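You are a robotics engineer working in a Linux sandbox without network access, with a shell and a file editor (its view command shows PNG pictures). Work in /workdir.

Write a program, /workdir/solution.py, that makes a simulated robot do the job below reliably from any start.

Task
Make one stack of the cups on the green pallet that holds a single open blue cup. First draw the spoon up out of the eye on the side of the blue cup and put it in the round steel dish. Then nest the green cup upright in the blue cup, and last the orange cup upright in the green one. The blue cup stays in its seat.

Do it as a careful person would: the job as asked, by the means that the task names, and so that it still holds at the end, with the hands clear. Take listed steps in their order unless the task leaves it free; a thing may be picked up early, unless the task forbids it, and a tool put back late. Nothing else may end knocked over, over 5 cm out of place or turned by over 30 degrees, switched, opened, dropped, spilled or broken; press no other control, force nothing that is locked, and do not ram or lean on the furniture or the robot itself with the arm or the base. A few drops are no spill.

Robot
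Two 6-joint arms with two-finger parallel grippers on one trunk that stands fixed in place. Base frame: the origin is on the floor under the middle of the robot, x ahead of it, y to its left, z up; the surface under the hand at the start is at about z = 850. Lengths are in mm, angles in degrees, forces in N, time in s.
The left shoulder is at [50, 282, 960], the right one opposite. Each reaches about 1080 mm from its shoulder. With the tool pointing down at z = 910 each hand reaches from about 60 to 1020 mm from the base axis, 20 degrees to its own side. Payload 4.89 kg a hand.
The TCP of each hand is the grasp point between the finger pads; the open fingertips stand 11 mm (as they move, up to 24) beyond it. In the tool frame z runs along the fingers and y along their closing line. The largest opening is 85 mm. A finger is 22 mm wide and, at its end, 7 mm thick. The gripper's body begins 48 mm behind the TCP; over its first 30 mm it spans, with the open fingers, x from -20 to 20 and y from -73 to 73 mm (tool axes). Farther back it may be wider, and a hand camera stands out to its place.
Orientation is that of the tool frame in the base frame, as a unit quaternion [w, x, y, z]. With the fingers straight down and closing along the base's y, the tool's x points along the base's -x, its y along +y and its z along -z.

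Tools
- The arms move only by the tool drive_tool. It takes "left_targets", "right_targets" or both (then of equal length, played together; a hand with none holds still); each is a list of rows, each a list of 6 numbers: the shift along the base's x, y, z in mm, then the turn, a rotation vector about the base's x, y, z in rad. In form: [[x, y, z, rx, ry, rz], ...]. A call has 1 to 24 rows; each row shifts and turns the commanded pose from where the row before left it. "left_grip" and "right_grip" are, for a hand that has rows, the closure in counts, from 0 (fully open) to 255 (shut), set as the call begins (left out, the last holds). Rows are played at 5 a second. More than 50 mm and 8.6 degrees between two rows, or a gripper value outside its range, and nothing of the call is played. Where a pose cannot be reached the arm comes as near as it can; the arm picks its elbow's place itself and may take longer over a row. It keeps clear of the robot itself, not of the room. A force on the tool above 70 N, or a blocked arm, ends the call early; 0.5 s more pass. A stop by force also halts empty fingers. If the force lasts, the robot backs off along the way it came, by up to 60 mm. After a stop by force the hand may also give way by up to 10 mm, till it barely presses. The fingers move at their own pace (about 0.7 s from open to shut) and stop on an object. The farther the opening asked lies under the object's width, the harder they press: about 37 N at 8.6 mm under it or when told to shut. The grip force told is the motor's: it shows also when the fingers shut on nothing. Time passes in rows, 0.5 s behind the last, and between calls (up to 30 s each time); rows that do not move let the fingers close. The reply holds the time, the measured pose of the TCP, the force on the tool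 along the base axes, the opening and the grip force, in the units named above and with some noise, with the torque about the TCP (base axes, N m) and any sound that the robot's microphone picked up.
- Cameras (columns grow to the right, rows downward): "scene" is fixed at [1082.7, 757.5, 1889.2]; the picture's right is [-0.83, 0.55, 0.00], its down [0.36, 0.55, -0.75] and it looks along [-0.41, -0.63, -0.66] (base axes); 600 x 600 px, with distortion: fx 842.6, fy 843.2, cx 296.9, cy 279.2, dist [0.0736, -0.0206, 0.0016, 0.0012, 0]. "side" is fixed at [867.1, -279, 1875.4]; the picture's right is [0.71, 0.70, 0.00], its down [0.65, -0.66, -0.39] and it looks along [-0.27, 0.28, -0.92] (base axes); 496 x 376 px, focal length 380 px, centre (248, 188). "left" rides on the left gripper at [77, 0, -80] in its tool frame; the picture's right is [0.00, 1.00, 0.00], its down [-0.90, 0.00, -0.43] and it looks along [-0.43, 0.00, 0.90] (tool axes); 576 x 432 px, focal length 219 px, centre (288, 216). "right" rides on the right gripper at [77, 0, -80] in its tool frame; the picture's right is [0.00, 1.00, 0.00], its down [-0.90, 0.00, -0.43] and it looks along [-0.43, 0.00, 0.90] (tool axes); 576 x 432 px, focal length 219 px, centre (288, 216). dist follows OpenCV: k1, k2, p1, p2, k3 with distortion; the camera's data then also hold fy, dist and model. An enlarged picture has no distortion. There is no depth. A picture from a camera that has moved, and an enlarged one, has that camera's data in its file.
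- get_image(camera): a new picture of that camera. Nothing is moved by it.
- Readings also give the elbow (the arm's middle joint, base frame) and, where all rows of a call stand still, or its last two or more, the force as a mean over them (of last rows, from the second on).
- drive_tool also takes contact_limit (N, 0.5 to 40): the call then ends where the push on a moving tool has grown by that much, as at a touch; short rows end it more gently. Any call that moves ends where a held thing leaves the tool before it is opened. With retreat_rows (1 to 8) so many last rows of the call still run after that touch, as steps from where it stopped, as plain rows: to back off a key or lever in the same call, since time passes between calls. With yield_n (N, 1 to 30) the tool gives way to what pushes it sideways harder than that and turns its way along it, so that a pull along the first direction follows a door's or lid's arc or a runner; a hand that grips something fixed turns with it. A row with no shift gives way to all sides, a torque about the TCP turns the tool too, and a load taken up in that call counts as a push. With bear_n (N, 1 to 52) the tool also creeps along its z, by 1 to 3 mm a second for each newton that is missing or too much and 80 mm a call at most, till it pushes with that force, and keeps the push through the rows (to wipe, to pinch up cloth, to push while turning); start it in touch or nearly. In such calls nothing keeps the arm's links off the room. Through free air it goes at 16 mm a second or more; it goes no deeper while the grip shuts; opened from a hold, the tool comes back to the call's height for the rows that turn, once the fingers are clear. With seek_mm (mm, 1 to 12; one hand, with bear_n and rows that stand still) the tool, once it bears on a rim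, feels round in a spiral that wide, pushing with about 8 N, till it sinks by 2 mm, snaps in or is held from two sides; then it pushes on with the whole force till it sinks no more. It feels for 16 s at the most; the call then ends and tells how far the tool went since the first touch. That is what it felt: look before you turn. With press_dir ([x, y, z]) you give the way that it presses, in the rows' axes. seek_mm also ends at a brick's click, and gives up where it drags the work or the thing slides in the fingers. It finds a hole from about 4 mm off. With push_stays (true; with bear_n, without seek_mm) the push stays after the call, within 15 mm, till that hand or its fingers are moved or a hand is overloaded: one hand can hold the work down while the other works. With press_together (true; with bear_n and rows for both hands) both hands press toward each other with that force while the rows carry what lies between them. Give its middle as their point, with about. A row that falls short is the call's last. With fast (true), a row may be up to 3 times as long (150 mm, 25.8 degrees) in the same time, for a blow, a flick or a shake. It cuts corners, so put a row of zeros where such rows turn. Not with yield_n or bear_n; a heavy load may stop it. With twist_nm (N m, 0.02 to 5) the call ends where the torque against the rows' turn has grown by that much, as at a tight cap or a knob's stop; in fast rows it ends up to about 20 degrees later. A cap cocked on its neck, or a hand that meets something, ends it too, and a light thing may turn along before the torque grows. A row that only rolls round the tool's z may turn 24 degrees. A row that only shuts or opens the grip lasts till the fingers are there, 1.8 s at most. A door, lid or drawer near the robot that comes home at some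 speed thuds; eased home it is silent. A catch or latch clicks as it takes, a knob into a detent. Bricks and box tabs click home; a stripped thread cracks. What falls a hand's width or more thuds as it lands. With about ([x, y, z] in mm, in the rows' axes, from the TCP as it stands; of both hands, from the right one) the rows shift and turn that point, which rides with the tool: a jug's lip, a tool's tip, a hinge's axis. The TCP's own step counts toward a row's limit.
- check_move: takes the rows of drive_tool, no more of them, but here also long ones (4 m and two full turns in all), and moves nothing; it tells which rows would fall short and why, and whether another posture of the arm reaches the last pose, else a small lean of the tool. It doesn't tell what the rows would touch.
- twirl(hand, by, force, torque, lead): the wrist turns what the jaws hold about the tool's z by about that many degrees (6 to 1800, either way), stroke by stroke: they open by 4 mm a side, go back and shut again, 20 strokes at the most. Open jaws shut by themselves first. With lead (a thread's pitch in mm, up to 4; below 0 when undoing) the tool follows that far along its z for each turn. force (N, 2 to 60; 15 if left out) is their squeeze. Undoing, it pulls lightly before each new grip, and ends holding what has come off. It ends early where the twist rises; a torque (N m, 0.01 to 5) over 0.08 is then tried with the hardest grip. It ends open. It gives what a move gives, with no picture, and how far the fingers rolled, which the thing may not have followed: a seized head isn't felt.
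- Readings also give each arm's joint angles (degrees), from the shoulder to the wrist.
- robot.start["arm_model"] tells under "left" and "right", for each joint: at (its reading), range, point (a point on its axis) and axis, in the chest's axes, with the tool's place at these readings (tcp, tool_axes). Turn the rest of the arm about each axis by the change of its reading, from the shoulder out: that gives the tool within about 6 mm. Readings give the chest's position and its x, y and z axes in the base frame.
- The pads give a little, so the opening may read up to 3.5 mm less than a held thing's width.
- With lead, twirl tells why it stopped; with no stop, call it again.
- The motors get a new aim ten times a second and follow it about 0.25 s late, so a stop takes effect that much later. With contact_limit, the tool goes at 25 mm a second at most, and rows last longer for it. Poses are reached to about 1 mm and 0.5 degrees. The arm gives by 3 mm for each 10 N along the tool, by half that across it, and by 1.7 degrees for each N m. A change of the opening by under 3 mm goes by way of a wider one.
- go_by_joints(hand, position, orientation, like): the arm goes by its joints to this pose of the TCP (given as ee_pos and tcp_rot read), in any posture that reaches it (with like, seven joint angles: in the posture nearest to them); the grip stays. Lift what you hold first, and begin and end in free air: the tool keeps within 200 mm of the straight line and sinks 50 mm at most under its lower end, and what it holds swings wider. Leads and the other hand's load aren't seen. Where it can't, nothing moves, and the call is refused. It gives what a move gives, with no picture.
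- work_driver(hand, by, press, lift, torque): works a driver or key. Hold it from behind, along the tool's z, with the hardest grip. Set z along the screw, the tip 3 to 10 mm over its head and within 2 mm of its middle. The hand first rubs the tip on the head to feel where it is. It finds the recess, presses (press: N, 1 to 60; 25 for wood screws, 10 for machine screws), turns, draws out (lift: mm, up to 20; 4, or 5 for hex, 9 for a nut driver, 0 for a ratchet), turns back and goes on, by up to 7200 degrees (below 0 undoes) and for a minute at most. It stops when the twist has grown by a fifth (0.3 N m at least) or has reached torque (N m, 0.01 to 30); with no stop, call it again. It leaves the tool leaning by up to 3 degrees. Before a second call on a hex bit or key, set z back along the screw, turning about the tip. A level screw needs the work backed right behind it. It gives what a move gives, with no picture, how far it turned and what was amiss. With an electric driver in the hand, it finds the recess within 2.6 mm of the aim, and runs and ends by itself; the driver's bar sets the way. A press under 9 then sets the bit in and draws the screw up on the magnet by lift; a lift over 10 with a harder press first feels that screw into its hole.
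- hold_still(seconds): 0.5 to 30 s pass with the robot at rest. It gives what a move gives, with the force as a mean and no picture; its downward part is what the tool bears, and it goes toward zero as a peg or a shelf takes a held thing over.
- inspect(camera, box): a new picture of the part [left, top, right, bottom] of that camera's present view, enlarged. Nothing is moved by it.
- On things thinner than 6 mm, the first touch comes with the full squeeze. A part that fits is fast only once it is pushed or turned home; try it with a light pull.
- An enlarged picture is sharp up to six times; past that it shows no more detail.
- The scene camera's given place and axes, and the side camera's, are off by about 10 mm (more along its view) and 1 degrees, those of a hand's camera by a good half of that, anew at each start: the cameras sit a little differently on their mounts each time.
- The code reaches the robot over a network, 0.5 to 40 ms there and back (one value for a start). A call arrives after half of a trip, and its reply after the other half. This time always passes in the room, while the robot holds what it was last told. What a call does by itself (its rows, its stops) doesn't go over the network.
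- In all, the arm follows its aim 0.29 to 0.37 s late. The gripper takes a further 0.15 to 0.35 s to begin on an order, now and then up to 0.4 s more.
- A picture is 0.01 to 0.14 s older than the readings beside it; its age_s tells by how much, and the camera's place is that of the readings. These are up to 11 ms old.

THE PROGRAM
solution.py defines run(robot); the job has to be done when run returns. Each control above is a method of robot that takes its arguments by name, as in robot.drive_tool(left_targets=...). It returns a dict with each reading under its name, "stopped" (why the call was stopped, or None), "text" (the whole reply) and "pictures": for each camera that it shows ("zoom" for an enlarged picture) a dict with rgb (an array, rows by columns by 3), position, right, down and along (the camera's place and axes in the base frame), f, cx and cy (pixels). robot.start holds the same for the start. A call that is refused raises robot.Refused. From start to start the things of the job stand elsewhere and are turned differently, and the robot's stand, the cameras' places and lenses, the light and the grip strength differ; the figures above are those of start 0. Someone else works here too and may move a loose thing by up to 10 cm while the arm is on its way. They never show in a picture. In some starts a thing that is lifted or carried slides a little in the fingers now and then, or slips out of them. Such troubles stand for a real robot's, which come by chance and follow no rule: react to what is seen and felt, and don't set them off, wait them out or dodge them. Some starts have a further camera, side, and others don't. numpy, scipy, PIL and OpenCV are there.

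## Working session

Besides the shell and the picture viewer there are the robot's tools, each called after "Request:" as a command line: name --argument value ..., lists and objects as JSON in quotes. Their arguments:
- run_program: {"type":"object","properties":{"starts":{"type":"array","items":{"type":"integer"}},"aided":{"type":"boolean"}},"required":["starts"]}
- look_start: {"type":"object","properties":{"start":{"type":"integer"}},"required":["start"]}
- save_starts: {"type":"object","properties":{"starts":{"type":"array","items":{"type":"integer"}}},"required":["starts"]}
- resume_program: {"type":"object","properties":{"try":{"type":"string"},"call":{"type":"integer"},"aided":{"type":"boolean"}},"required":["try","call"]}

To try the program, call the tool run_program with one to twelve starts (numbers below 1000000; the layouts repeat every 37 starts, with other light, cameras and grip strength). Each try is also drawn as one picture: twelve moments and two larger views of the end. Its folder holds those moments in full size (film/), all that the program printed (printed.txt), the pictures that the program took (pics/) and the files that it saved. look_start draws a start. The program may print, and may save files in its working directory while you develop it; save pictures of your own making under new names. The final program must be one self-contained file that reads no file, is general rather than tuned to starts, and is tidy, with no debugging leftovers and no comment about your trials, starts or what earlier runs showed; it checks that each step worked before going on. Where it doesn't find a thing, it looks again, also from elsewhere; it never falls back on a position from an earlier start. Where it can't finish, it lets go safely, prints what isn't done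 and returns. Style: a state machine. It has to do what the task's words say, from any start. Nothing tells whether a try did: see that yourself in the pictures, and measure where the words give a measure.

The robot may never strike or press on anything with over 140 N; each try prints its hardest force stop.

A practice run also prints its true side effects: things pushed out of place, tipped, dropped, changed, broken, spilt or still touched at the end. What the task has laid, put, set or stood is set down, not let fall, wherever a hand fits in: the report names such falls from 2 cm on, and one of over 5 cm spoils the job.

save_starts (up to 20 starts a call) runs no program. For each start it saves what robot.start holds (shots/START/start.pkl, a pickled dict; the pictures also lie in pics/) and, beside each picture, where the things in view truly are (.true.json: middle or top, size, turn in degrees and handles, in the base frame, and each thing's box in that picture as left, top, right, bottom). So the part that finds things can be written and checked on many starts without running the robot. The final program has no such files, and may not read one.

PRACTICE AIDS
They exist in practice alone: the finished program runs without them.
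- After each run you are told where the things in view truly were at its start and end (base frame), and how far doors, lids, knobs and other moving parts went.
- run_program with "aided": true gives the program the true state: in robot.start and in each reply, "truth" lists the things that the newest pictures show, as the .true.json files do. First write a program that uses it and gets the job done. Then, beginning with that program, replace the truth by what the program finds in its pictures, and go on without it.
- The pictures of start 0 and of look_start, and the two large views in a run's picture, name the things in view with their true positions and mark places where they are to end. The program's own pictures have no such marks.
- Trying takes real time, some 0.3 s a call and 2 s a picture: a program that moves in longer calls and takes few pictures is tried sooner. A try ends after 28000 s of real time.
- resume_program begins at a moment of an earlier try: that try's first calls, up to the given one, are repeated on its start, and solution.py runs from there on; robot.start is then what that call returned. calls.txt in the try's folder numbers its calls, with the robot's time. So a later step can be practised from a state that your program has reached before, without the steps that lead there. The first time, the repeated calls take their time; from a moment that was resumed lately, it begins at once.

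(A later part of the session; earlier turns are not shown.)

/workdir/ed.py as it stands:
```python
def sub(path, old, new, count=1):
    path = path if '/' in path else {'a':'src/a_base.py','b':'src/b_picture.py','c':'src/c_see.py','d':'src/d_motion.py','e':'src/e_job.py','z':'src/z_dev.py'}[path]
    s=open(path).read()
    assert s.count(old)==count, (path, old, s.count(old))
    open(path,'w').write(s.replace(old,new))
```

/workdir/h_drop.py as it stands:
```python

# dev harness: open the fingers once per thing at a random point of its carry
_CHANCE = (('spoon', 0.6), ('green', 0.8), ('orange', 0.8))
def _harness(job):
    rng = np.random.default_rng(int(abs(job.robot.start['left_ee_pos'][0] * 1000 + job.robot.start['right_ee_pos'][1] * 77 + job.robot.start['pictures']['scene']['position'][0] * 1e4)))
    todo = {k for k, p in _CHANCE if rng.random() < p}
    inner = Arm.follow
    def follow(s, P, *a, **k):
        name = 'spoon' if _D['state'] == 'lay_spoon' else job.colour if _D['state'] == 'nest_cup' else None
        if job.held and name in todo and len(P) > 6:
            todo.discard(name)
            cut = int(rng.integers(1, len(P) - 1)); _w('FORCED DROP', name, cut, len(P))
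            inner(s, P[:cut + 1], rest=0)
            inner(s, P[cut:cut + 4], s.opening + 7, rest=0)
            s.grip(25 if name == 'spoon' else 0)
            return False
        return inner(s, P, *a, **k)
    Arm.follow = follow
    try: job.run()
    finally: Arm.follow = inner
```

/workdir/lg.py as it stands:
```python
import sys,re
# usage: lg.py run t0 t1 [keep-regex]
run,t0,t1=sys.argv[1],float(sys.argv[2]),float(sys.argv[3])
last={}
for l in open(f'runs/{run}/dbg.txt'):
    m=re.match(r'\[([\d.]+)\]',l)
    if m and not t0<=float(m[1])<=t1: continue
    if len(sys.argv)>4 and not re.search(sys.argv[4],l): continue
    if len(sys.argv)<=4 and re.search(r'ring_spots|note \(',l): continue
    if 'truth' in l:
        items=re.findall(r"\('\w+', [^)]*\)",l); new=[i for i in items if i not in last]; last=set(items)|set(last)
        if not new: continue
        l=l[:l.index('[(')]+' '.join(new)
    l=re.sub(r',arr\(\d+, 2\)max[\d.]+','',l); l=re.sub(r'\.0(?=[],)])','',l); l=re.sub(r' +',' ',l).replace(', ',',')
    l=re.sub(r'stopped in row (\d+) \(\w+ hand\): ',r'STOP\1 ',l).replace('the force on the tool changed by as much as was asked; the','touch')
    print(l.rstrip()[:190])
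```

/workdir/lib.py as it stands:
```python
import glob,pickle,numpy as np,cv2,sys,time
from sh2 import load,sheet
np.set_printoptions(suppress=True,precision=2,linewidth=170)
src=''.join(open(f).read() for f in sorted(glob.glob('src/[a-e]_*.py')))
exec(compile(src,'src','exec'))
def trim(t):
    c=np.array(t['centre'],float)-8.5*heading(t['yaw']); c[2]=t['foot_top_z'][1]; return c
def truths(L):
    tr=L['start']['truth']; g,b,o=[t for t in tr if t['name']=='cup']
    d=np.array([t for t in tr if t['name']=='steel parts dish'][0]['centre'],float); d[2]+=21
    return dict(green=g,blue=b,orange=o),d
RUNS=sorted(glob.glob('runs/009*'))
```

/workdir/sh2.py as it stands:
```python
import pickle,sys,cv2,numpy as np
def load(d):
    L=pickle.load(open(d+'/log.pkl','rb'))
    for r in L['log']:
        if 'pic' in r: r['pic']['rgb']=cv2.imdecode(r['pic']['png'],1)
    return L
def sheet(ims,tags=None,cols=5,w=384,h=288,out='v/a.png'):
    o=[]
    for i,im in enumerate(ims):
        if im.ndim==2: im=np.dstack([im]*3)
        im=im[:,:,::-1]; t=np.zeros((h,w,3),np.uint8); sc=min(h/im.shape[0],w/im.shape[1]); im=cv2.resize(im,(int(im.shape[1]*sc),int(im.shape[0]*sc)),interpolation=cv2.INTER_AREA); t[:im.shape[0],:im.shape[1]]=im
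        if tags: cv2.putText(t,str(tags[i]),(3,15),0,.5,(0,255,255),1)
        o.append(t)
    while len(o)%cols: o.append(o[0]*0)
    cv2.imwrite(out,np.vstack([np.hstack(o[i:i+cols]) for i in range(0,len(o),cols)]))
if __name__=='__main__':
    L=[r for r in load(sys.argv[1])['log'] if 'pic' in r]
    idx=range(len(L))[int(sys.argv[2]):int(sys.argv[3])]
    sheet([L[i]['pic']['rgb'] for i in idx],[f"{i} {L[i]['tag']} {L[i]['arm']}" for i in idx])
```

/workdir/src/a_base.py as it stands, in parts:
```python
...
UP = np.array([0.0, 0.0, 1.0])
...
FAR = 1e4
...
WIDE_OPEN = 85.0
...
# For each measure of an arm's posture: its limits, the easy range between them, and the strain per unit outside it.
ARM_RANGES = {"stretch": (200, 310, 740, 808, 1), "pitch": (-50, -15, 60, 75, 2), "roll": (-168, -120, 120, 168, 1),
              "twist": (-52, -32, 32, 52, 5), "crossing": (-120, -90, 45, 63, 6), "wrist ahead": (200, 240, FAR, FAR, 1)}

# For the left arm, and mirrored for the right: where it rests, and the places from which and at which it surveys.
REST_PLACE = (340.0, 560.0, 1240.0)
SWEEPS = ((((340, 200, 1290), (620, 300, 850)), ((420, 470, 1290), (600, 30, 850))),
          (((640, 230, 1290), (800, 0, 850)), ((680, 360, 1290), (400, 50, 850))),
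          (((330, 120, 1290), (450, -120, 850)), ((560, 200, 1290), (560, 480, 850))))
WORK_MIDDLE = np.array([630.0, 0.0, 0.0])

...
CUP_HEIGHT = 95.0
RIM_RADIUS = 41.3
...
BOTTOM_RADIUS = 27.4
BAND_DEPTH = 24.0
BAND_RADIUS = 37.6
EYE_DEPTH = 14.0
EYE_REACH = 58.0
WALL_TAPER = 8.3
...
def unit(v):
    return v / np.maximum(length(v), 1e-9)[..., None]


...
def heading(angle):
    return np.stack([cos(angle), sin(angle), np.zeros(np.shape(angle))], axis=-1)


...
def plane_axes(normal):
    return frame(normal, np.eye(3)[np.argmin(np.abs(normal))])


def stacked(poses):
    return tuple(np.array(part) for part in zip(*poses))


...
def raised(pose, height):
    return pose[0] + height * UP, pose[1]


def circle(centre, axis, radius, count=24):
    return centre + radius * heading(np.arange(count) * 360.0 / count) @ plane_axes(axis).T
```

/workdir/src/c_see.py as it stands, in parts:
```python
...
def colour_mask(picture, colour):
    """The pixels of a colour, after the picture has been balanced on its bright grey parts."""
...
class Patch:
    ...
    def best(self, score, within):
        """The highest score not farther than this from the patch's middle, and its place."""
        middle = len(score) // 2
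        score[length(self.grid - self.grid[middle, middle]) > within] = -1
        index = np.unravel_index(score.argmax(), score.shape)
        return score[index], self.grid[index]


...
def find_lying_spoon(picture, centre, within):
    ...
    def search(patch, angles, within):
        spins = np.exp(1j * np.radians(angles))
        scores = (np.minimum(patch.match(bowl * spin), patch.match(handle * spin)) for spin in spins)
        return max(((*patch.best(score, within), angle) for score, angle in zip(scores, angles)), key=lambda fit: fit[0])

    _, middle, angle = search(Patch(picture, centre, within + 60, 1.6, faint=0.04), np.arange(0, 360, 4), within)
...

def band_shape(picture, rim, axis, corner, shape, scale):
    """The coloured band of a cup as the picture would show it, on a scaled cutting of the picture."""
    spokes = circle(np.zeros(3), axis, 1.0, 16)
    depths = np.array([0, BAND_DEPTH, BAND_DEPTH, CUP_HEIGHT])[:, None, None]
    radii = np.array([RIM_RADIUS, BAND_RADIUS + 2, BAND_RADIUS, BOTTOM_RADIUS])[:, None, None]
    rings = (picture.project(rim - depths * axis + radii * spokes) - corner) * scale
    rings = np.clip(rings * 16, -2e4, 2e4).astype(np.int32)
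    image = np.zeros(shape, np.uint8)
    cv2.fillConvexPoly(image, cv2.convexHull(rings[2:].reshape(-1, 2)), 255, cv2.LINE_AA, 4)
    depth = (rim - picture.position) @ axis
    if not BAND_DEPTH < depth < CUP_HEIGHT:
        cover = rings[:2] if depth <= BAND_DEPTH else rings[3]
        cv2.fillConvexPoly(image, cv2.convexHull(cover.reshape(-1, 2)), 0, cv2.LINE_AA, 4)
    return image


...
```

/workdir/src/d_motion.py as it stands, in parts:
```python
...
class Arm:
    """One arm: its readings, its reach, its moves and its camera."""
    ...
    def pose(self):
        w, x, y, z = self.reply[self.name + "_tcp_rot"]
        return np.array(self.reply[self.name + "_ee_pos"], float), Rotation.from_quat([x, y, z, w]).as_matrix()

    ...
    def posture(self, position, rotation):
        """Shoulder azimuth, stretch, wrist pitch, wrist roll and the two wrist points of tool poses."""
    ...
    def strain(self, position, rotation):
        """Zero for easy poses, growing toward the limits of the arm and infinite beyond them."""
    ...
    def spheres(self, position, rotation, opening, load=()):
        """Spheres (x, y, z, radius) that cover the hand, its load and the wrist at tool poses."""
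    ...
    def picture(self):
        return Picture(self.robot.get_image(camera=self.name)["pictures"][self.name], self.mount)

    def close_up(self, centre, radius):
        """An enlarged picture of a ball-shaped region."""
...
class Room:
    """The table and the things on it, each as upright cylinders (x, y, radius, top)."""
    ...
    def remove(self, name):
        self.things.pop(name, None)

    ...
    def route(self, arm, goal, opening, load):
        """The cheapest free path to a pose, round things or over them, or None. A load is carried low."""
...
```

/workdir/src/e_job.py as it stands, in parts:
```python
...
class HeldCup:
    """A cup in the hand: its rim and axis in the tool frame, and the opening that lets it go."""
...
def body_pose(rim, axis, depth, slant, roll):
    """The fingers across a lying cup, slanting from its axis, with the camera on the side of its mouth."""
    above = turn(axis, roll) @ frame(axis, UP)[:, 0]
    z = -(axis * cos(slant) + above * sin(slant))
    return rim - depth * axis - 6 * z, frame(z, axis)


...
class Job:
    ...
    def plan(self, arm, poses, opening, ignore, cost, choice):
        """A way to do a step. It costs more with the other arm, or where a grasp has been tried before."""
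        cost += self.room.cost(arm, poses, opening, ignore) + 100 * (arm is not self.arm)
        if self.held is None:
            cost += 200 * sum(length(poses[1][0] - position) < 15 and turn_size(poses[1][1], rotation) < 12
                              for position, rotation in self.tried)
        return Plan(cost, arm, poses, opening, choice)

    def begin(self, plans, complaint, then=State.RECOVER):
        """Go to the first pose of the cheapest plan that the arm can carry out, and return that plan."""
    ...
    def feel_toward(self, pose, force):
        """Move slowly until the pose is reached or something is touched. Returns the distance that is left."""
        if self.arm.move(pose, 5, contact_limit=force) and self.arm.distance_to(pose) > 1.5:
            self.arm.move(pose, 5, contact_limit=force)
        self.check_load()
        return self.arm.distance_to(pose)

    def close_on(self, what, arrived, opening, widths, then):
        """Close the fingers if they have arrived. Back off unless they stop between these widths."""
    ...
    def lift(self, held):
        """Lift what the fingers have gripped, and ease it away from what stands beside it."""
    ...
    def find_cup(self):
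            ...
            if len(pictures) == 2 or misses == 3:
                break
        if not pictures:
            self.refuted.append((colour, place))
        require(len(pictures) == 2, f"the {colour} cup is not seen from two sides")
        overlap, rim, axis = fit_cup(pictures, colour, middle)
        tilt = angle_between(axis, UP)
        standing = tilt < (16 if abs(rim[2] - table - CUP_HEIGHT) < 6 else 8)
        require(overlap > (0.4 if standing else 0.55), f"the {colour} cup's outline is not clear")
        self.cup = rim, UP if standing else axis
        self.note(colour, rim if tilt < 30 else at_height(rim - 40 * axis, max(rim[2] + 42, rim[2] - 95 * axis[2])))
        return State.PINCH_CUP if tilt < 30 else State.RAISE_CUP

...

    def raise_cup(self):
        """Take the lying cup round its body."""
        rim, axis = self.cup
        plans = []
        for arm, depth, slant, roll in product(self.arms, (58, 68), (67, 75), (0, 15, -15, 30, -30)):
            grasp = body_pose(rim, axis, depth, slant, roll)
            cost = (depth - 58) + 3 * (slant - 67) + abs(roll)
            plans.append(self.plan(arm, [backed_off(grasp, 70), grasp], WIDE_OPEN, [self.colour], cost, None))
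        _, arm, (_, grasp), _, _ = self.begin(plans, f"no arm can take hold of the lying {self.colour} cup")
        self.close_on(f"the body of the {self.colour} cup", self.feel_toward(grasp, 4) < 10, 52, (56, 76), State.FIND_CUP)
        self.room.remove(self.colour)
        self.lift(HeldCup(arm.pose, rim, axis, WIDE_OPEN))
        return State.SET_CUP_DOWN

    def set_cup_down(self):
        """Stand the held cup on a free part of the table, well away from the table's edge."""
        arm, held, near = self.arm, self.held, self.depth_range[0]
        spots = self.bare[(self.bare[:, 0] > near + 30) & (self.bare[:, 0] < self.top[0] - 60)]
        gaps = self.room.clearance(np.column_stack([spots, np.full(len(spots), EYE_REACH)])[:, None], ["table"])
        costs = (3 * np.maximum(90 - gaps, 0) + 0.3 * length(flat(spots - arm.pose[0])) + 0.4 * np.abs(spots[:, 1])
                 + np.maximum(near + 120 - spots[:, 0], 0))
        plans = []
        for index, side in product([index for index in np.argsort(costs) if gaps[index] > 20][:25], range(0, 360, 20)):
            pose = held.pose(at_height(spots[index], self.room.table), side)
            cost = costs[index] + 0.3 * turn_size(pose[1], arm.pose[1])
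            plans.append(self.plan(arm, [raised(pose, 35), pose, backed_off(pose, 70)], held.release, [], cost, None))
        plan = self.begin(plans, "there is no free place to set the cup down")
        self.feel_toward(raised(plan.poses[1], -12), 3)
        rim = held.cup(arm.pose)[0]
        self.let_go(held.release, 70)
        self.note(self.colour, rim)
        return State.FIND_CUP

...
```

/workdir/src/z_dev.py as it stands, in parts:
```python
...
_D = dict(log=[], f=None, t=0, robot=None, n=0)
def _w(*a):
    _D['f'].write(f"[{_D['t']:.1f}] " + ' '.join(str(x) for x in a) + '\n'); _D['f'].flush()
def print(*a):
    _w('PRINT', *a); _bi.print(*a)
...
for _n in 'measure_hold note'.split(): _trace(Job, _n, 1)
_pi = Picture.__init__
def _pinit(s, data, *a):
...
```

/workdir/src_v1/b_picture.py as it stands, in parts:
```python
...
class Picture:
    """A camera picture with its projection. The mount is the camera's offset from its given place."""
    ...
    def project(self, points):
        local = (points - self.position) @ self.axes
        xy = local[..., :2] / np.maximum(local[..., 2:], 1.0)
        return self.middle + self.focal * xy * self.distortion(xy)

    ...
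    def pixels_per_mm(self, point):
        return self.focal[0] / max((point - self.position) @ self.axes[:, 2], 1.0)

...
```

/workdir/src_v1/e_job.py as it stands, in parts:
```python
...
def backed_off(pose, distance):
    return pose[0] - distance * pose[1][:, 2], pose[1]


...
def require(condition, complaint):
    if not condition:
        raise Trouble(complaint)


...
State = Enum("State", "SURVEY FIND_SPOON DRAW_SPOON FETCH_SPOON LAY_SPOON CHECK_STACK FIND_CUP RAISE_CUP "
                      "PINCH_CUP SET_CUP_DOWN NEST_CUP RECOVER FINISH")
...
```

```bash
cd /workdir && python - <<'EOF'
from ed import sub
s=open('src/c_see.py').read()
i=s.index('def band_shape(')
s=s[:i]+'''class Silhouette:
    """One colour in a scaled cutting of a picture, around a place where a cup may be."""

    def __init__(self, picture, colour, place):
        self.picture = picture
        self.scale = 0.6 / picture.pixels_per_mm(place)
        self.corner = picture.project(place) - 80 / self.scale
        mask = cv2.blur(colour_mask(picture, colour) * 255, (int(1 / self.scale) | 1,) * 2)
        mask = cv2.warpAffine(mask, self.scale * np.column_stack([np.eye(2), -self.corner]), (160, 160))
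        self.mask = cv2.morphologyEx(mask, cv2.MORPH_CLOSE, np.ones((7, 7)))

    def overlap(self, rim, axis):
        """How well the coloured part of a cup in this pose would cover the colour: 1 at best."""
        spokes = circle(np.zeros(3), axis, 1.0, 16)
        depths = np.array([0, BAND_DEPTH, BAND_DEPTH, CUP_HEIGHT])[:, None, None]
        radii = np.array([RIM_RADIUS, BAND_RADIUS + 2, BAND_RADIUS, BOTTOM_RADIUS])[:, None, None]
        rings = (self.picture.project(rim - depths * axis + radii * spokes) - self.corner) * self.scale
        rings = np.clip(rings * 16, -2e4, 2e4).astype(np.int32)
        shape = np.zeros_like(self.mask)
        cv2.fillConvexPoly(shape, cv2.convexHull(rings[2:].reshape(-1, 2)), 255, cv2.LINE_AA, 4)
        depth = (rim - self.picture.position) @ axis
        if not BAND_DEPTH < depth < CUP_HEIGHT:
            cover = rings[:2] if depth <= BAND_DEPTH else rings[3]
            cv2.fillConvexPoly(shape, cv2.convexHull(cover.reshape(-1, 2)), 0, cv2.LINE_AA, 4)
        return cv2.sumElems(cv2.min(shape, self.mask))[0] / (cv2.sumElems(cv2.max(shape, self.mask))[0] + 1)


def fit_cup(pictures, colour, guess):
    """The overlap, rim and axis of the cup that explains its colour in pictures from several sides."""
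    silhouettes = [Silhouette(picture, colour, guess) for picture in pictures]

    def cup(x, start):
        axis = unit(start + plane_axes(start)[:, :2] @ x[3:] / 57.3)
        return x[:3] + BAND_MIDDLE * axis, axis

    def misfit(x, start):
        return 1 - np.mean([silhouette.overlap(*cup(x, start)) for silhouette in silhouettes])

    def improve(x, start, size, rounds):
        simplex = x + size * np.vstack([np.zeros(5), np.diag([1, 1, 0.6, 1.5, 1.5])])
        result = minimize(misfit, x, (start,), "Nelder-Mead", options={"initial_simplex": simplex, "maxfev": rounds})
        return result.fun, result.x, start

    middle = np.append(guess, (0, 0))
    starts = [UP, -UP] + list(heading(np.arange(0, 360, 45)) + np.tan(np.radians(WALL_TAPER)) * UP)
    fits = sorted((improve(middle, unit(start), 12, 90) for start in starts), key=lambda fit: fit[0])
    error, x, start = min((improve(x, start, 5, 250) for _, x, start in fits[:3]), key=lambda fit: fit[0])
    return (1 - error, *cup(x, start))


'''
open('src/c_see.py','w').write(s)
sub('a','BAND_RADIUS = 37.6\n','BAND_MIDDLE = 58.0\nBAND_RADIUS = 37.6\n')
sub('c','''        return max(((*patch.best(score, within), angle) for score, angle in zip(scores, angles)), key=lambda fit: fit[0])
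''','''        fits = [(*patch.best(score, within), angle) for score, angle in zip(scores, angles)]
        return max(fits, key=lambda fit: fit[0])
''')
sub('a','''ARM_RANGES = {"stretch": (200, 310, 740, 808, 1), "pitch": (-50, -15, 60, 75, 2), "roll": (-168, -120, 120, 168, 1),
              "twist": (-52, -32, 32, 52, 5), "crossing": (-120, -90, 45, 63, 6), "wrist ahead": (200, 240, FAR, FAR, 1)}
''','''ARM_RANGES = {
    "stretch": (200, 310, 740, 808, 1),
    "pitch": (-50, -15, 60, 75, 2),
    "roll": (-168, -120, 120, 168, 1),
    "twist": (-52, -32, 32, 52, 5),
    "crossing": (-120, -90, 45, 63, 6),
    "wrist ahead": (200, 240, FAR, FAR, 1),
}
''')
sub('e','''        require(overlap > (0.4 if standing else 0.55), f"the {colour} cup's outline is not clear")
''','''        above_table = (rim - BAND_MIDDLE * axis)[2] > table + 20
        require(above_table and overlap > (0.4 if standing else 0.55), f"the {colour} cup's outline is not clear")
''')
s=open('src/e_job.py').read()
i=s.index('    def raise_cup(self):'); j=s.index('    def set_cup_down(self):')
s=s[:i]+'''    def raise_cup(self):
        """Take the lying cup round its body."""
        colour, (rim, axis) = self.colour, self.cup
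        plans = []
        for arm, depth, slant, roll in product(self.arms, (58, 68), (67, 75), (0, 15, -15, 30, -30)):
            grasp = body_pose(rim, axis, depth, slant, roll)
            cost = (depth - 58) + 3 * (slant - 67) + abs(roll)
            plans.append(self.plan(arm, [backed_off(grasp, 70), grasp], WIDE_OPEN, [colour], cost, None))
        _, arm, (_, grasp), _, _ = self.begin(plans, f"no arm can take hold of the lying {colour} cup")
        middle = rim - BAND_MIDDLE * axis
        overlap = Silhouette(arm.close_up(middle, 85), colour, middle).overlap(rim, axis)
        require(overlap > 0.3, f"the {colour} cup is not as it was seen", State.FIND_CUP)
        self.close_on(f"the body of the {colour} cup", self.feel_toward(grasp, 4) < 10, 52, (56, 76), State.FIND_CUP)
        self.room.remove(colour)
        self.lift(HeldCup(arm.pose, rim, axis, WIDE_OPEN))
        return State.SET_CUP_DOWN

'''+s[j:]
open('src/e_job.py','w').write(s)
sub('z',"_pi = Picture.__init__","""_ov = Silhouette.overlap
def _overlap(s, *a):
    r = _ov(s, *a)
    if _D.get('state') == 'raise_cup': _w('   overlap', round(r, 2))
    return r
Silhouette.overlap = _overlap
_pi = Picture.__init__""")
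EOF
./build.sh h_drop.py && awk 'length>120{print FILENAME": "FNR": "length}' src/[a-e]_*.py
```

```text
(no output)
```

Request:
run_program --starts '[6,8,10,11,12,13,14,16]' --aided true

```text
start 6: the program ran to its end; ended at 361 s after 260 calls; force stops 0; side effects: none; picture: runs/019_start6/film.png
truly, at the start (base frame, mm): coffee spoon middle [746.0, 43.0, 942.0], turned -24.0 degrees; steel parts dish middle [460.0, -255.0, 871.0], turned 30.0 degrees; cup middle [461.0, -36.0, 898.0], turned 111.0 degrees; cup middle [754.0, 82.0, 925.0], turned -100.0 degrees; cup middle [414.0, 182.0, 898.0], turned -172.0 degrees; L-shaped puzzle piece middle [700.0, -364.0, 853.0], turned -172.0 degrees; puzzle tile middle [737.0, -409.0, 853.0], turned -84.0 degrees
truly, at the end (base frame, mm): coffee spoon middle [462.0, -258.0, 867.0], turned -75.0 degrees; steel parts dish middle [460.0, -255.0, 871.0], turned 30.0 degrees; cup middle [753.0, 100.0, 950.0], turned 111.0 degrees; cup middle [754.0, 84.0, 925.0], turned -100.0 degrees; cup middle [748.0, 96.0, 974.0], turned 152.0 degrees
truly, parts that move: lid stopper turns from 0 (shut) to 80 (open) degrees: 0 at the start, 0 to 0 on the way, 0 at the end
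lay_spoon: the load has slipped out of the fingers
fetch_spoon: the hand has no room at the spoon's bowl
fetch_spoon: the hand has no room at the spoon's bowl
nest_cup: the load has slipped out of the fingers
Done: the spoon is in the dish and the cups are stacked.

start 8: the program ran to its end; ended at 521 s after 381 calls; force stops 0; side effects: cup tipped; cup tipped; cup was pushed out of place; picture: runs/019_start8/film.png
truly, at the start (base frame, mm): coffee spoon middle [673.0, -6.0, 943.0], turned -97.0 degrees; steel parts dish middle [523.0, -446.0, 871.0], turned 94.0 degrees; cup middle [625.0, -187.0, 898.0], turned 126.0 degrees; cup middle [680.0, 32.0, 925.0], turned -100.0 degrees; cup middle [389.0, 173.0, 898.0], turned 36.0 degrees
truly, at the end (base frame, mm): coffee spoon middle [523.0, -442.0, 867.0], turned 74.0 degrees; steel parts dish middle [523.0, -446.0, 871.0], turned 94.0 degrees; cup middle [640.0, -232.0, 880.0], turned -165.0 degrees; cup middle [680.0, 28.0, 919.0], turned -105.0 degrees; cup middle [389.0, 173.0, 898.0], turned 36.0 degrees
lay_spoon: the load has slipped out of the fingers
nest_cup: the load has slipped out of the fingers
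check_stack: the top of the stack is not seen
check_stack: the top of the stack is not seen
check_stack: the stack stands askew
check_stack: the stack stands askew
check_stack: the top of the stack is not seen
check_stack: the stack stands askew
check_stack: the stack stands askew
check_stack: the stack stands askew
check_stack: the stack stands askew
check_stack: the stack stands askew
Not done: the green cup is not nested; the orange cup is not nested.

start 10: the program ran to its end; ended at 664 s after 452 calls; force stops 0; side effects: cup tipped; spoon was dropped, not set down; coffee spoon was let fall 6 cm into its place; picture: runs/019_start10/film.png
truly, at the start (base frame, mm): coffee spoon middle [844.0, 75.0, 942.0], turned -24.0 degrees; steel parts dish middle [804.0, -42.0, 873.0], turned 7.0 degrees; cup middle [375.0, 105.0, 898.0], turned 81.0 degrees; cup middle [852.0, 114.0, 925.0], turned -100.0 degrees; cup middle [543.0, 190.0, 898.0], turned 47.0 degrees; puzzle tray middle [620.0, 370.0, 856.0], turned -88.0 degrees
truly, at the end (base frame, mm): coffee spoon middle [775.0, -7.0, 884.0], turned 139.0 degrees; steel parts dish middle [804.0, -42.0, 873.0], turned 7.0 degrees; cup middle [857.0, 132.0, 949.0], turned 77.0 degrees; cup middle [853.0, 115.0, 925.0], turned -103.0 degrees; cup middle [661.0, 228.0, 879.0], turned 54.0 degrees; lid stopper middle [529.0, 685.0, 872.0], turned to 0.0 degrees (shut 0.0, open 80.0); cup lid middle [519.0, 703.0, 860.0], turned 110.0 degrees
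truly, parts that move: lid stopper turns from 0 (shut) to 80 (open) degrees: 0 at the start, 0 to 0 on the way, 0 at the end; rail carriage slides from 0 (shut) to 300 (open) mm: 0 at the start, 0 to 0 on the way, 0 at the end; red emergency stop slides from 0 (shut) to 8 (open) mm: 0 at the start, 0 to 0 on the way, 0 at the end; main switch turns from 0 (shut) to 90 (open) degrees: 90 at the start, 90 to 90 on the way, 90 at the end
lay_spoon: the load has slipped out of the fingers
nest_cup: the load has slipped out of the fingers
nest_cup: the load has slipped out of the fingers
set_cup_down: there is no free place to set the cup down
set_cup_down: there is no free place to set the cup down
set_cup_down: there is no free place to set the cup down
set_cup_down: there is no free place to set the cup down
set_cup_down: there is no free place to set the cup down
set_cup_down: there is no free place to set the cup down
set_cup_down: there is no free place to set the cup down
Not done: the orange cup is not nested.

start 11: the program ran to its end; ended at 497 s after 375 calls; force stops 0; side effects: cup tipped; picture: runs/019_start11/film.png
truly, at the start (base frame, mm): coffee spoon middle [842.0, -94.0, 943.0], turned -38.0 degrees; steel parts dish middle [626.0, -303.0, 871.0], turned -160.0 degrees; cup middle [701.0, -67.0, 898.0], turned 93.0 degrees; cup middle [849.0, -55.0, 926.0], turned -100.0 degrees; cup middle [638.0, 166.0, 898.0], turned 165.0 degrees
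truly, at the end (base frame, mm): coffee spoon middle [624.0, -300.0, 867.0], turned 88.0 degrees; steel parts dish middle [626.0, -303.0, 871.0], turned -160.0 degrees; cup middle [635.0, -47.0, 879.0], turned 102.0 degrees; cup middle [849.0, -53.0, 926.0], turned -102.0 degrees; cup middle [638.0, 166.0, 898.0], turned 165.0 degrees; lid stopper middle [528.0, 685.0, 872.0], turned to 0.0 degrees (shut 0.0, open 80.0); cup lid middle [519.0, 704.0, 860.0], turned 110.0 degrees
truly, parts that move: lid stopper turns from 0 (shut) to 80 (open) degrees: 0 at the start, 0 to 0 on the way, 0 at the end
pinch_cup: the green cup is not as it was seen
nest_cup: the load has slipped out of the fingers
set_cup_down: there is no free place to set the cup down
set_cup_down: there is no free place to set the cup down
set_cup_down: there is no free place to set the cup down
set_cup_down: there is no free place to set the cup down
set_cup_down: there is no free place to set the cup down
set_cup_down: there is no free place to set the cup down
set_cup_down: there is no free place to set the cup down
Not done: the green cup is not nested; the orange cup is not nested.

start 12: the program ran to its end; ended at 742 s after 528 calls; force stops 0; side effects: cup tipped; spoon dish was pushed out of place; picture: runs/019_start12/film.png
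truly, at the start (base frame, mm): coffee spoon middle [794.0, -104.0, 942.0], turned -24.0 degrees; steel parts dish middle [726.0, -320.0, 871.0], turned -177.0 degrees; cup middle [539.0, -124.0, 898.0], turned 76.0 degrees; cup middle [802.0, -65.0, 925.0], turned -100.0 degrees; cup middle [416.0, 181.0, 898.0], turned 32.0 degrees; L-shaped puzzle piece middle [749.0, -511.0, 853.0], turned -172.0 degrees
truly, at the end (base frame, mm): coffee spoon middle [686.0, -263.0, 867.0], turned 180.0 degrees; steel parts dish middle [687.0, -262.0, 871.0], turned -179.0 degrees; cup middle [571.0, -86.0, 879.0], turned 104.0 degrees; cup middle [802.0, -64.0, 925.0], turned -100.0 degrees; cup middle [416.0, 181.0, 898.0], turned 32.0 degrees
truly, parts that move: lid stopper turns from 0 (shut) to 80 (open) degrees: 0 at the start, 0 to 0 on the way, 0 at the end
lay_spoon: the load has slipped out of the fingers
fetch_spoon: the hand has no room at the spoon's bowl
fetch_spoon: the hand has no room at the spoon's bowl
lay_spoon: the load has slipped out of the fingers
fetch_spoon: the fingers did not close on the spoon's bowl
fetch_spoon: the hand has no room at the spoon's bowl
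nest_cup: the load has slipped out of the fingers
set_cup_down: there is no free place to set the cup down
set_cup_down: there is no free place to set the cup down
set_cup_down: there is no free place to set the cup down
set_cup_down: there is no free place to set the cup down
set_cup_down: there is no free place to set the cup down
set_cup_down: there is no free place to set the cup down
set_cup_down: there is no free place to set the cup down
Not done: the green cup is not nested; the orange cup is not nested.

start 13: the program ran to its end; ended at 383 s after 278 calls; force stops 0; side effects: none; picture: runs/019_start13/film.png
truly, at the start (base frame, mm): coffee spoon middle [852.0, -7.0, 942.0], turned -24.0 degrees; steel parts dish middle [438.0, -319.0, 871.0], turned 41.0 degrees; cup middle [464.0, -82.0, 898.0], turned 48.0 degrees; cup middle [860.0, 32.0, 925.0], turned -100.0 degrees; cup middle [488.0, 275.0, 898.0], turned -169.0 degrees
truly, at the end (base frame, mm): coffee spoon middle [442.0, -317.0, 867.0], turned -77.0 degrees; steel parts dish middle [438.0, -319.0, 871.0], turned 41.0 degrees; cup middle [867.0, 48.0, 950.0], turned 46.0 degrees; cup middle [860.0, 34.0, 925.0], turned -102.0 degrees; cup middle [854.0, 38.0, 976.0], turned -149.0 degrees
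truly, parts that move: lid stopper turns from 0 (shut) to 80 (open) degrees: 0 at the start, 0 to 0 on the way, 0 at the end
lay_spoon: the load has slipped out of the fingers
lay_spoon: the load has slipped out of the fingers
nest_cup: the load has slipped out of the fingers
Done: the spoon is in the dish and the cups are stacked.

start 14: the program ran to its end; ended at 674 s after 500 calls; force stops 0; side effects: cup tipped; picture: runs/019_start14/film.png
truly, at the start (base frame, mm): coffee spoon middle [794.0, -82.0, 942.0], turned -24.0 degrees; steel parts dish middle [426.0, -337.0, 871.0], turned 38.0 degrees; cup middle [741.0, -208.0, 898.0], turned -41.0 degrees; cup middle [802.0, -43.0, 925.0], turned -100.0 degrees; cup middle [640.0, 95.0, 898.0], turned -73.0 degrees
truly, at the end (base frame, mm): coffee spoon middle [426.0, -340.0, 867.0], turned -77.0 degrees; steel parts dish middle [426.0, -337.0, 871.0], turned 38.0 degrees; cup middle [812.0, -38.0, 949.0], turned -36.0 degrees; cup middle [803.0, -42.0, 925.0], turned -103.0 degrees; cup middle [668.0, -75.0, 879.0], turned -174.0 degrees
truly, parts that move: lid stopper turns from 0 (shut) to 80 (open) degrees: 0 at the start, 0 to 0 on the way, 0 at the end
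lay_spoon: the load has slipped out of the fingers
pinch_cup: the green cup is not as it was seen
nest_cup: the load has slipped out of the fingers
nest_cup: the load has slipped out of the fingers
set_cup_down: there is no free place to set the cup down
set_cup_down: there is no free place to set the cup down
set_cup_down: there is no free place to set the cup down
set_cup_down: there is no free place to set the cup down
set_cup_down: there is no free place to set the cup down
set_cup_down: there is no free place to set the cup down
set_cup_down: there is no free place to set the cup down
Not done: the orange cup is not nested.

start 16: the program ran to its end; ended at 415 s after 299 calls; force stops 0; side effects: cup tipped; cup tipped; cup was pushed out of place; picture: runs/019_start16/film.png
truly, at the start (base frame, mm): coffee spoon middle [741.0, -7.0, 942.0], turned -24.0 degrees; steel parts dish middle [515.0, -302.0, 871.0], turned -143.0 degrees; cup middle [472.0, -3.0, 898.0], turned 165.0 degrees; cup middle [749.0, 32.0, 925.0], turned -100.0 degrees; cup middle [338.0, 173.0, 898.0], turned 158.0 degrees
truly, at the end (base frame, mm): coffee spoon middle [514.0, -301.0, 867.0], turned 90.0 degrees; steel parts dish middle [515.0, -302.0, 871.0], turned -143.0 degrees; cup middle [796.0, 132.0, 924.0], turned 158.0 degrees; cup middle [779.0, 68.0, 933.0], turned -18.0 degrees; cup middle [338.0, 173.0, 898.0], turned 158.0 degrees
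truly, parts that move: lid stopper turns from 0 (shut) to 80 (open) degrees: 0 at the start, 0 to 0 on the way, 0 at the end
pinch_cup: the green cup is not as it was seen
nest_cup: the load has slipped out of the fingers
check_stack: the top of the stack is not seen
check_stack: the top of the stack is not seen
check_stack: the top of the stack is not seen
check_stack: the top of the stack is not seen
check_stack: the top of the stack is not seen
check_stack: the top of the stack is not seen
check_stack: the top of the stack is not seen
Not done: the green cup is not nested; the orange cup is not nested.
```

```bash
cd /workdir && for s in 10 11 12 14; do t=$(grep "PRINT set_cup" runs/019_start$s/dbg.txt | head -1| sed 's/^\[\([0-9]*\).*/\1/'); echo == $s; python lg.py 019_start$s $((t-13)) $((t+1)) | grep -v cup_spots| cut -c1-190 | head -16; done
```

```text
== 10
[292.3] go left [716,362,1039] n 14 err [-0.5,0.2,-0.6] post [601,1,27] w 85.2 0.1
[292.3] truth 58 ('cof',[775,-7,884],139,171) ('ste',[804,-42,873],7,2) ('cup',[857,132,949],77,1) ('cup',[853,115,925],-103,0) ('cup',[669,226,880],56,82)
[292.3] fit_cup ((pic56,pic58),orange) -> (0.93,[628.3,250.9,892.7],[-0.74,0.64,0.19])
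[292.3] STATE raise_cup
[296.1] go left [660,224,956] n 8 err [0.1,-1,1.2] post [519,10,37] w 85.2 0.1
[296.1] plan 1 of 32 open 85.0 None
[296.1] overlap 0.9
[300] go left [670,214,887] n 16 err [0.4,0,-0.4] post [507,9,37] w 85.2 0.1
[301.9] go left [671,214,887] n 1 err [0,0.1,0.2] post [506,10,37] w 68.2 29.8
[303.5] go left [671,215,915] n 5 err [-1.1,-0.9,-0.2] post [514,10,37] w 68.2 29.4
[303.5] STATE set_cup_down
[303.5] PRINT set_cup_down: there is no free place to set the cup down
[303.5] STATE recover
== 11
[162.3] go right [531,58,1009] n 10 err [-0,-0.3,0.3] post [636,-2,-34] w 84.8 0.1
[162.3] truth 41 ('cof',[624,-300,867],88,174) ('ste',[626,-303,871],-160,0) ('cup',[655,-46,880],106,82) ('cup',[849,-53,926],-102,0) ('cup',[638,166,898],165,0)
[162.3] fit_cup ((pic39,pic41),green) -> (0.92,[609.7,-61.8,893.1],[-0.97,-0.18,0.19])
[162.3] STATE raise_cup
[166.8] go right [650,-54,956] n 15 err [0.6,-0.7,-0.8] post [575,12,10] w 84.8 0.0
[166.8] plan 4 of 40 open 85.0 None
[166.8] overlap 0.88
[170.5] go right [664,-52,888] n 15 err [-0.5,-0.4,1.2] post [566,12,10] w 84.8 0.1
[172.3] go right [664,-52,889] n 1 err [0,0,0.2] post [568,12,10] w 68.3 21.0
[173.7] go right [664,-52,917] n 5 err [0.7,0.5,-0.4] post [577,12,10] w 66.6 2.2
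[173.7] STATE set_cup_down
[173.7] PRINT set_cup_down: there is no free place to set the cup down
[173.7] STATE recover
== 12
[411.8] go right [488,54,1023] n 10 err [1.3,-0.4,-0.9] post [613,-1,-3] w 85.2 0.1
[411.8] truth 76 ('cof',[686,-263,867],180,11) ('ste',[687,-262,871],-179,0) ('cup',[572,-81,880],103,82) ('cup',[802,-64,925],-100,0) ('cup',[416,181,898],32,0)
[411.8] fit_cup ((pic74,pic76),green) -> (0.92,[526.5,-94.8,891.8],[-0.97,-0.13,0.19])
[411.8] STATE raise_cup
[416] go right [567,-89,955] n 11 err [0.1,-0.2,0.6] post [494,12,13] w 85.2 0.1
[416] plan 2 of 40 open 85.0 None
[416] overlap 0.92
[419.9] go right [582,-87,887] n 16 err [0.9,-1.4,-0.3] post [481,12,13] w 85.2 0.1
[420.9] go right [582,-87,887] n 2 err [-0.4,0.5,-0.3] post [481,12,13] w 85.2 0.0
[423] go right [581,-87,886] n 1 err [0,0,0.2] post [482,12,13] w 68.3 28.9
[424.5] go right [581,-87,915] n 5 err [0.7,-0.3,-0.2] post [491,12,13] w 68.3 28.9
[424.5] STATE set_cup_down
[424.5] PRINT set_cup_down: there is no free place to set the cup down
[424.5] STATE recover
== 14
[332.4] go right [561,52,1008] n 10 err [-1.9,-0.2,-2.4] post [646,-1,-35] w 85.3 0.0
[332.4] truth 77 ('cof',[426,-340,867],-77,174) ('ste',[426,-337,871],38,0) ('cup',[812,-38,949],-36,1) ('cup',[803,-42,925],-103,0) ('cup',[702,-92,880],-169,82)
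[332.4] fit_cup ((pic75,pic77),orange) -> (0.94,[713.9,-136.1,890.3],[0.09,-0.98,0.18])
[332.4] STATE raise_cup
[337.1] go right [676,-101,945] n 9 err [2,-0.8,-0.3] post [489,30,-89] w 85.3 0.1
[337.1] plan 294 of 27 open 85.0 None
[337.1] overlap 0.88
[340.7] go right [706,-81,885] n 15 err [-2.1,0.6,-0.6] post [508,30,-88] w 85.3 0.1
[341.7] go right [706,-81,885] n 2 err [-0.1,0.6,0.4] post [509,30,-87] w 85.3 0.1
[343.8] go right [706,-80,885] n 1 err [0,-0.1,0.5] post [509,30,-87] w 68.5 20.9
[345.4] go right [693,-73,914] n 6 err [1.2,0.7,-0.7] post [507,30,-86] w 68.5 20.2
[345.4] STATE set_cup_down
[345.4] PRINT set_cup_down: there is no free place to set the cup down
[345.4] STATE recover
```

```bash
cd /workdir && for s in 8 16; do t=$(grep "FORCED DROP green" runs/019_start$s/dbg.txt | head -1| sed 's/^\[\([0-9]*\).*/\1/'); echo == $s; python lg.py 019_start$s $((t-5)) $((t+42)) | grep -v cup_spots| cut -c1-190 | head -30; done
```

```text
== 8
[166.9] go right [657,-251,942] n 10 err [0.3,-0,-0.7] post [519,6,48] w 26.0 0.0
[169] go right [658,-252,941] n 1 err [0.1,0,0.1] post [519,6,48] w 5.3 35.9
[170.4] go right [658,-252,969] n 5 err [0.3,0.8,0.4] post [532,6,48] w 5.3 36.5
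[170.4] STATE nest_cup
[170.4] FORCED DROP green 8 14
[173.1] go right [652,-71,1086] n 9 err [0,0.5,-1.7] post [644,8,69] w 5.3 35.9
[174.5] go right [650,-3,1095] n 4 err [0.2,-1.1,0.6] post [680,8,77] w 12.0 0.0
[176.4] go right [650,-4,1096] n 1 err [-0.1,0.1,-0.1] post [680,8,77] w 0.0 31.6
[176.4] PRINT nest_cup: the load has slipped out of the fingers
[176.4] STATE recover
[178.5] go right [650,-4,1096] n 1 err [0,0.1,0] post [680,8,77] w 20.1 0.1
[180.5] go right [644,-8,1145] n 7 err [0.6,-0.4,0.1] post [702,8,77] w 20.1 0.0
[180.5] STATE survey
[183.4] go right [437,-235,1248] n 11 err [-0.5,0,0.4] post [533,20,33] w 85.2 0.1
[187.2] go right [462,-368,1273] n 15 err [-0.4,0.2,0.6] post [573,-10,-107] w 85.2 0.0
[191.2] go right [340,-560,1240] n 16 err [0.3,-0.3,-0.3] post [554,-0,-52] w 85.2 0.1
[194.1] go left [437,235,1248] n 11 err [-0.4,-0.5,-0] post [532,20,-33] w 85.3 0.1
[197.8] go left [462,368,1273] n 15 err [-0.2,-0.1,-0.3] post [571,-10,107] w 85.3 0.1
[197.8] STATE check_stack
[202.9] go left [340,560,1240] n 16 err [0.2,0.5,0.1] post [554,-0,52] w 85.3 0.1
[207.7] go right [640,77,1107] n 20 err [1,0.6,-0.3] post [687,17,-59] w 85.2 0.0
[207.7] truth 41 ('cof',[523,-442,867],74,174) ('ste',[523,-446,871],94,0) ('cup',[640,-232,880],-165,82) ('cup',[680,28,919],-105,56) ('cup',[389,173,898],36,0)
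[207.7] find_mouth (pic41,[680.1,42.6,972.9]) -> (0.44,[660,32.3,1068.5],[0.02,0.01,1])
[210.7] go right [681,37,1118] n 8 err [-0.9,0.6,-0.8] post [740,1,-86] w 85.2 0.0
[210.7] find_mouth (pic42,[680.1,42.6,972.9]) -> (0.39,[688.5,1.2,964.6],[0.27,0.07,0.96])
== 16
[117.7] go right [493,15,941] n 10 err [-1.3,0.5,-0.4] post [508,8,81] w 26.0 0.1
[119.8] go right [491,16,941] n 1 err [0.1,0,0.3] post [508,8,81] w 4.7 40.5
[121.2] go right [491,16,969] n 5 err [0.8,-0.5,-0.8] post [520,8,81] w 4.7 41.5
[121.2] STATE nest_cup
[121.2] FORCED DROP green 10 13
[124.2] go right [698,19,1096] n 11 err [-0.8,-0.2,1] post [724,8,80] w 4.7 41.2
[125.5] go right [719,20,1078] n 3 err [1,-0.1,-0.5] post [732,8,80] w 12.1 0.1
[127.3] go right [720,20,1077] n 1 err [-0.1,-0.1,0] post [732,8,80] w 0.0 36.0
[127.3] PRINT nest_cup: the load has slipped out of the fingers
[127.3] STATE recover
[129.4] go right [720,20,1077] n 1 err [0,0,0] post [732,8,80] w 20.2 0.0
[131.4] go right [714,15,1127] n 7 err [-0.8,0.2,-0.2] post [749,8,80] w 20.2 0.0
[131.4] STATE survey
[134.5] go right [437,-235,1248] n 12 err [0.1,-0.7,0.2] post [532,20,33] w 84.6 0.0
[138.3] go right [462,-368,1273] n 15 err [1.1,1.2,-0.2] post [572,-10,-106] w 84.6 0.1
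[142.2] go right [340,-560,1240] n 16 err [-1.6,-0.4,0.9] post [555,-0,-52] w 84.6 0.0
[145.1] go left [437,235,1248] n 11 err [1,-0.7,-1.3] post [532,20,-34] w 85.0 0.1
[148.8] go left [462,368,1273] n 15 err [-1.6,1.9,0.7] post [573,-10,107] w 85.0 0.1
[148.8] STATE check_stack
[153.6] go left [340,560,1240] n 16 err [-0.5,-0.8,0.3] post [553,0,52] w 85.0 0.0
[158.6] go right [710,77,1106] n 21 err [-1.3,1.6,-1.3] post [731,17,-61] w 84.6 0.0
[158.6] truth 37 ('cof',[514,-301,867],90,174) ('ste',[515,-302,871],-143,0) ('cup',[796,132,924],158,72) ('cup',[779,68,933],-18,97) ('cup',[338,173,898],158,0)
[158.6] find_mouth (pic37,[750.6,41.1,973]) -> (0.47,[731,33.5,1069.5],[0.09,-0.01,1])
[162.2] go right [721,20,1113] n 10 err [0.2,-0.9,0.5] post [731,7,-116] w 84.6 0.0
[162.2] find_mouth (pic38,[750.6,41.1,973]) -> (0.39,[778.3,47.1,996.5],[0.07,-0.04,1])
```

```bash
cd /workdir && python - <<'EOF'
from sh2 import *
a=load('runs/019_start8')['log']; b=load('runs/019_start16')['log']
sheet([a[41]['pic']['rgb'],a[42]['pic']['rgb'],b[37]['pic']['rgb'],b[38]['pic']['rgb']],['8:41','8:42','16:37','16:38'],cols=4,w=432,h=324)
EOF
grep -h "left the tool" runs/0{09,10,11,18}_*/dbg.txt | cut -c1-150; for d in runs/0{12,14,19}_*; do grep -B1 "left the tool" $d/dbg.txt | cut -c1-150; done
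```

```text
[73.1]     go right [461.0, -260.0, 889.0] n 20 err [0.6, -1.0, 64.4] post [431.0, -10.0, -70.0] w 25.7 0.2 stopped in row 8 (right hand): the held th
[168.2]     go right [808.0, -32.0, 1101.0] n 18 err [-155.4, 27.4, -55.8] post [641.0, 12.0, -68.0] w 0.2 16.7 stopped in row 12 (right hand): the he
[70.0]     go right [461.0, -218.0, 889.0] n 20 err [-0.4, 0.6, 56.0] post [451.0, -12.0, -64.0] w 25.6 0.0 stopped in row 10 (right hand): the held t
[181.7]     go left [756.0, 157.0, 1102.0] n 21 err [-126.8, -8.1, -35.7] post [589.0, 8.0, 73.0] w 0.1 33.3 stopped in row 17 (left hand): the held t
[130.9] STATE lay_spoon
[132.5]     go right [697.0, -336.0, 981.0] n 11 err [86.8, 187.4, 53.0] post [644.0, 18.0, -26.0] w 0.0 22.0 stopped in row 6 (right hand): the held 
[164.4]     go right [445.0, -244.0, 889.0] n 20 err [-0.7, 1.4, 75.2] post [376.0, 4.0, 77.0] w 2.5 37.1 stopped in row 6 (right hand): the force on 
[165.7]     go right [445.0, -244.0, 982.0] n 3 err [0.6, 0.8, 1.1] post [389.0, 4.0, 77.0] w 0.0 32.0 stopped in row 3 (right hand): the held thing l
[596.3]     go right [558.0, -79.0, 877.0] n 2 err [0.1, -0.2, 0.0] post [482.0, -4.0, -99.0] w 26.6 0.1  
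[598.1]     go right [558.0, -80.0, 877.0] n 1 err [-0.2, 0.0, 1.0] post [483.0, -4.0, -99.0] w 0.0 18.6 stopped in row 3 (right hand): the held thing
[249.3]     go right [635.0, -99.0, 877.0] n 2 err [-0.1, 0.1, -1.0] post [607.0, -7.0, -59.0] w 25.8 0.1  
[250.8]     go right [635.0, -99.0, 876.0] n 1 err [0.0, 0.4, 1.2] post [607.0, -7.0, -59.0] w 0.0 31.3 stopped in row 2 (right hand): the held thing 
--
[612.2]     go right [668.0, -97.0, 877.0] n 2 err [0.0, 0.0, -1.0] post [550.0, 7.0, -60.0] w 26.0 0.4  
[613.8]     go right [668.0, -97.0, 876.0] n 1 err [0.0, -0.2, 1.7] post [550.0, 7.0, -60.0] w 0.0 31.9 stopped in row 3 (right hand): the held thing 
[195.8] STATE lay_spoon
[198.7]     go right [734.0, -287.0, 979.0] n 10 err [0.5, -1.1, -2.1] post [630.0, -0.0, -75.0] w 25.7 0.1 stopped in row 11 (right hand): the held t
[130.0] STATE lay_spoon
[132.6]     go right [449.0, -350.0, 979.0] n 17 err [163.8, 72.8, -78.0] post [491.0, -0.0, -108.0] w 24.9 0.1 stopped in row 11 (right hand): the he
```

View /workdir/v/a.png

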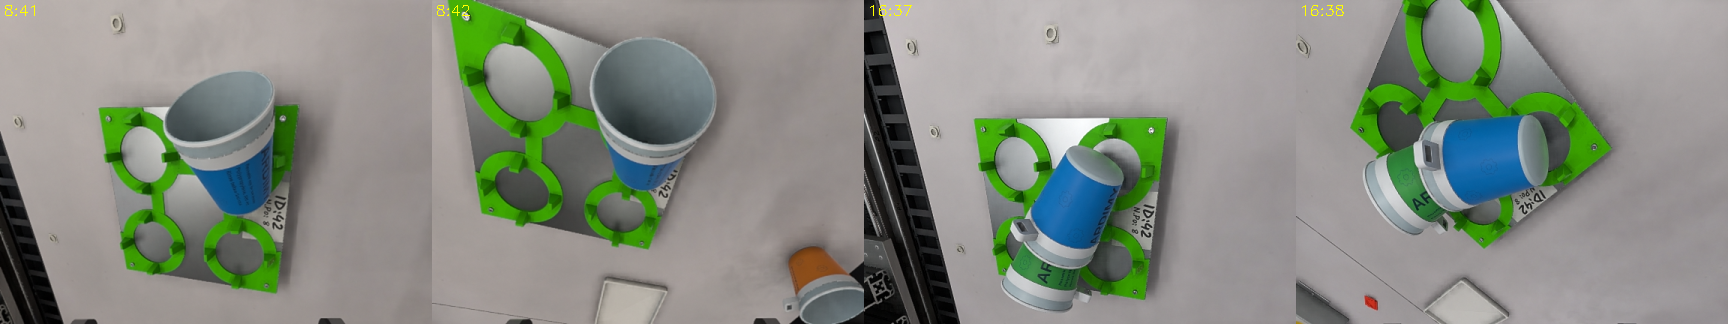

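```bash
cd /workdir && cat > t7.py <<'EOF'
from lib import *
L=load('runs/019_start12')
class Rb: start=dict(L['start'],pictures={})
arm=Arm(Rb,'right'); room=Room()
rim,axis=np.array([526.5,-94.8,891.8]),unit(np.array([-0.97,-0.13,0.19]))
g=body_pose(rim,axis,58,67,0); held=HeldCup(g,rim,axis,85)
q=Rotation.from_matrix(g[1]).as_quat(); arm.reply={'right_tcp_rot':[q[3],*q[:3]],'right_ee_pos':g[0]+28*UP,'right_gripper_width':68}
for spot in ([500,-100,850],[620,50,850]):
  for side in range(120,260,20):
    p=held.pose(np.array(spot,float),side); P=[raised(p,35),p,backed_off(p,70)]
    sp=arm.spheres(*stacked(P),85)
    print(spot,side,np.round(arm.posture(*p)[:4]),np.round(arm.posture(*P[2])[4]),arm.strain(*stacked(P)),np.min(sp[...,2]-sp[...,3]).round(1),room.cost(arm,P,85).round() if np.isfinite(room.cost(arm,P,85)) else 'inf',room.route(arm,P[0],68,held.spheres) is not None)
EOF
python t7.py
```

```text
[500, -100, 850] 120 [ 45. 518. -32. -55.] [ 354.  154. 1011.] [inf inf inf] 876.0 inf False
[500, -100, 850] 140 [  46.  421.    9. -100.] [ 276.   88. 1011.] [inf inf inf] 876.0 inf False
[500, -100, 850] 160 [  43.  372.   46. -142.] [ 225.    0. 1011.] [inf inf inf] 846.4 inf False
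[500, -100, 850] 180 [  36.  320.   62. -164.] [ 207. -100. 1011.] [ 52.81  52.81 138.71] 830.4 inf True
[500, -100, 850] 200 [  23.  272.   67. -179.] [ 225. -200. 1011.] [inf inf inf] 826.9 inf False
[500, -100, 850] 220 [  8. 251.  63. 166.] [ 276. -288. 1011.] [118.77 111.98    inf] 829.4 inf True
[500, -100, 850] 240 [ -2. 259.  48. 144.] [ 354. -354. 1011.] [inf inf inf] 844.8 inf False
[620, 50, 850] 120 [ 47. 714. -34. -53.] [ 474.  304. 1011.] [inf inf inf] 876.0 inf False
[620, 50, 850] 140 [ 47. 616.   6. -97.] [ 396.  238. 1011.] [inf inf inf] 876.0 inf False
[620, 50, 850] 160 [  46.  564.   44. -139.] [ 345.  150. 1011.] [inf inf inf] 849.5 inf False
[620, 50, 850] 180 [  41.  514.   61. -161.] [ 327.   50. 1011.] [69.23 69.23 91.52] 831.8 inf True
[620, 50, 850] 200 [  34.  470.   66. -175.] [ 345.  -50. 1011.] [inf inf inf] 827.3 inf False
[620, 50, 850] 220 [ 25. 450.  66. 174.] [ 396. -138. 1011.] [inf inf inf] 827.4 inf False
[620, 50, 850] 240 [ 17. 459.  60. 160.] [ 474. -204. 1011.] [76.   76.   95.93] 832.6 inf True
```

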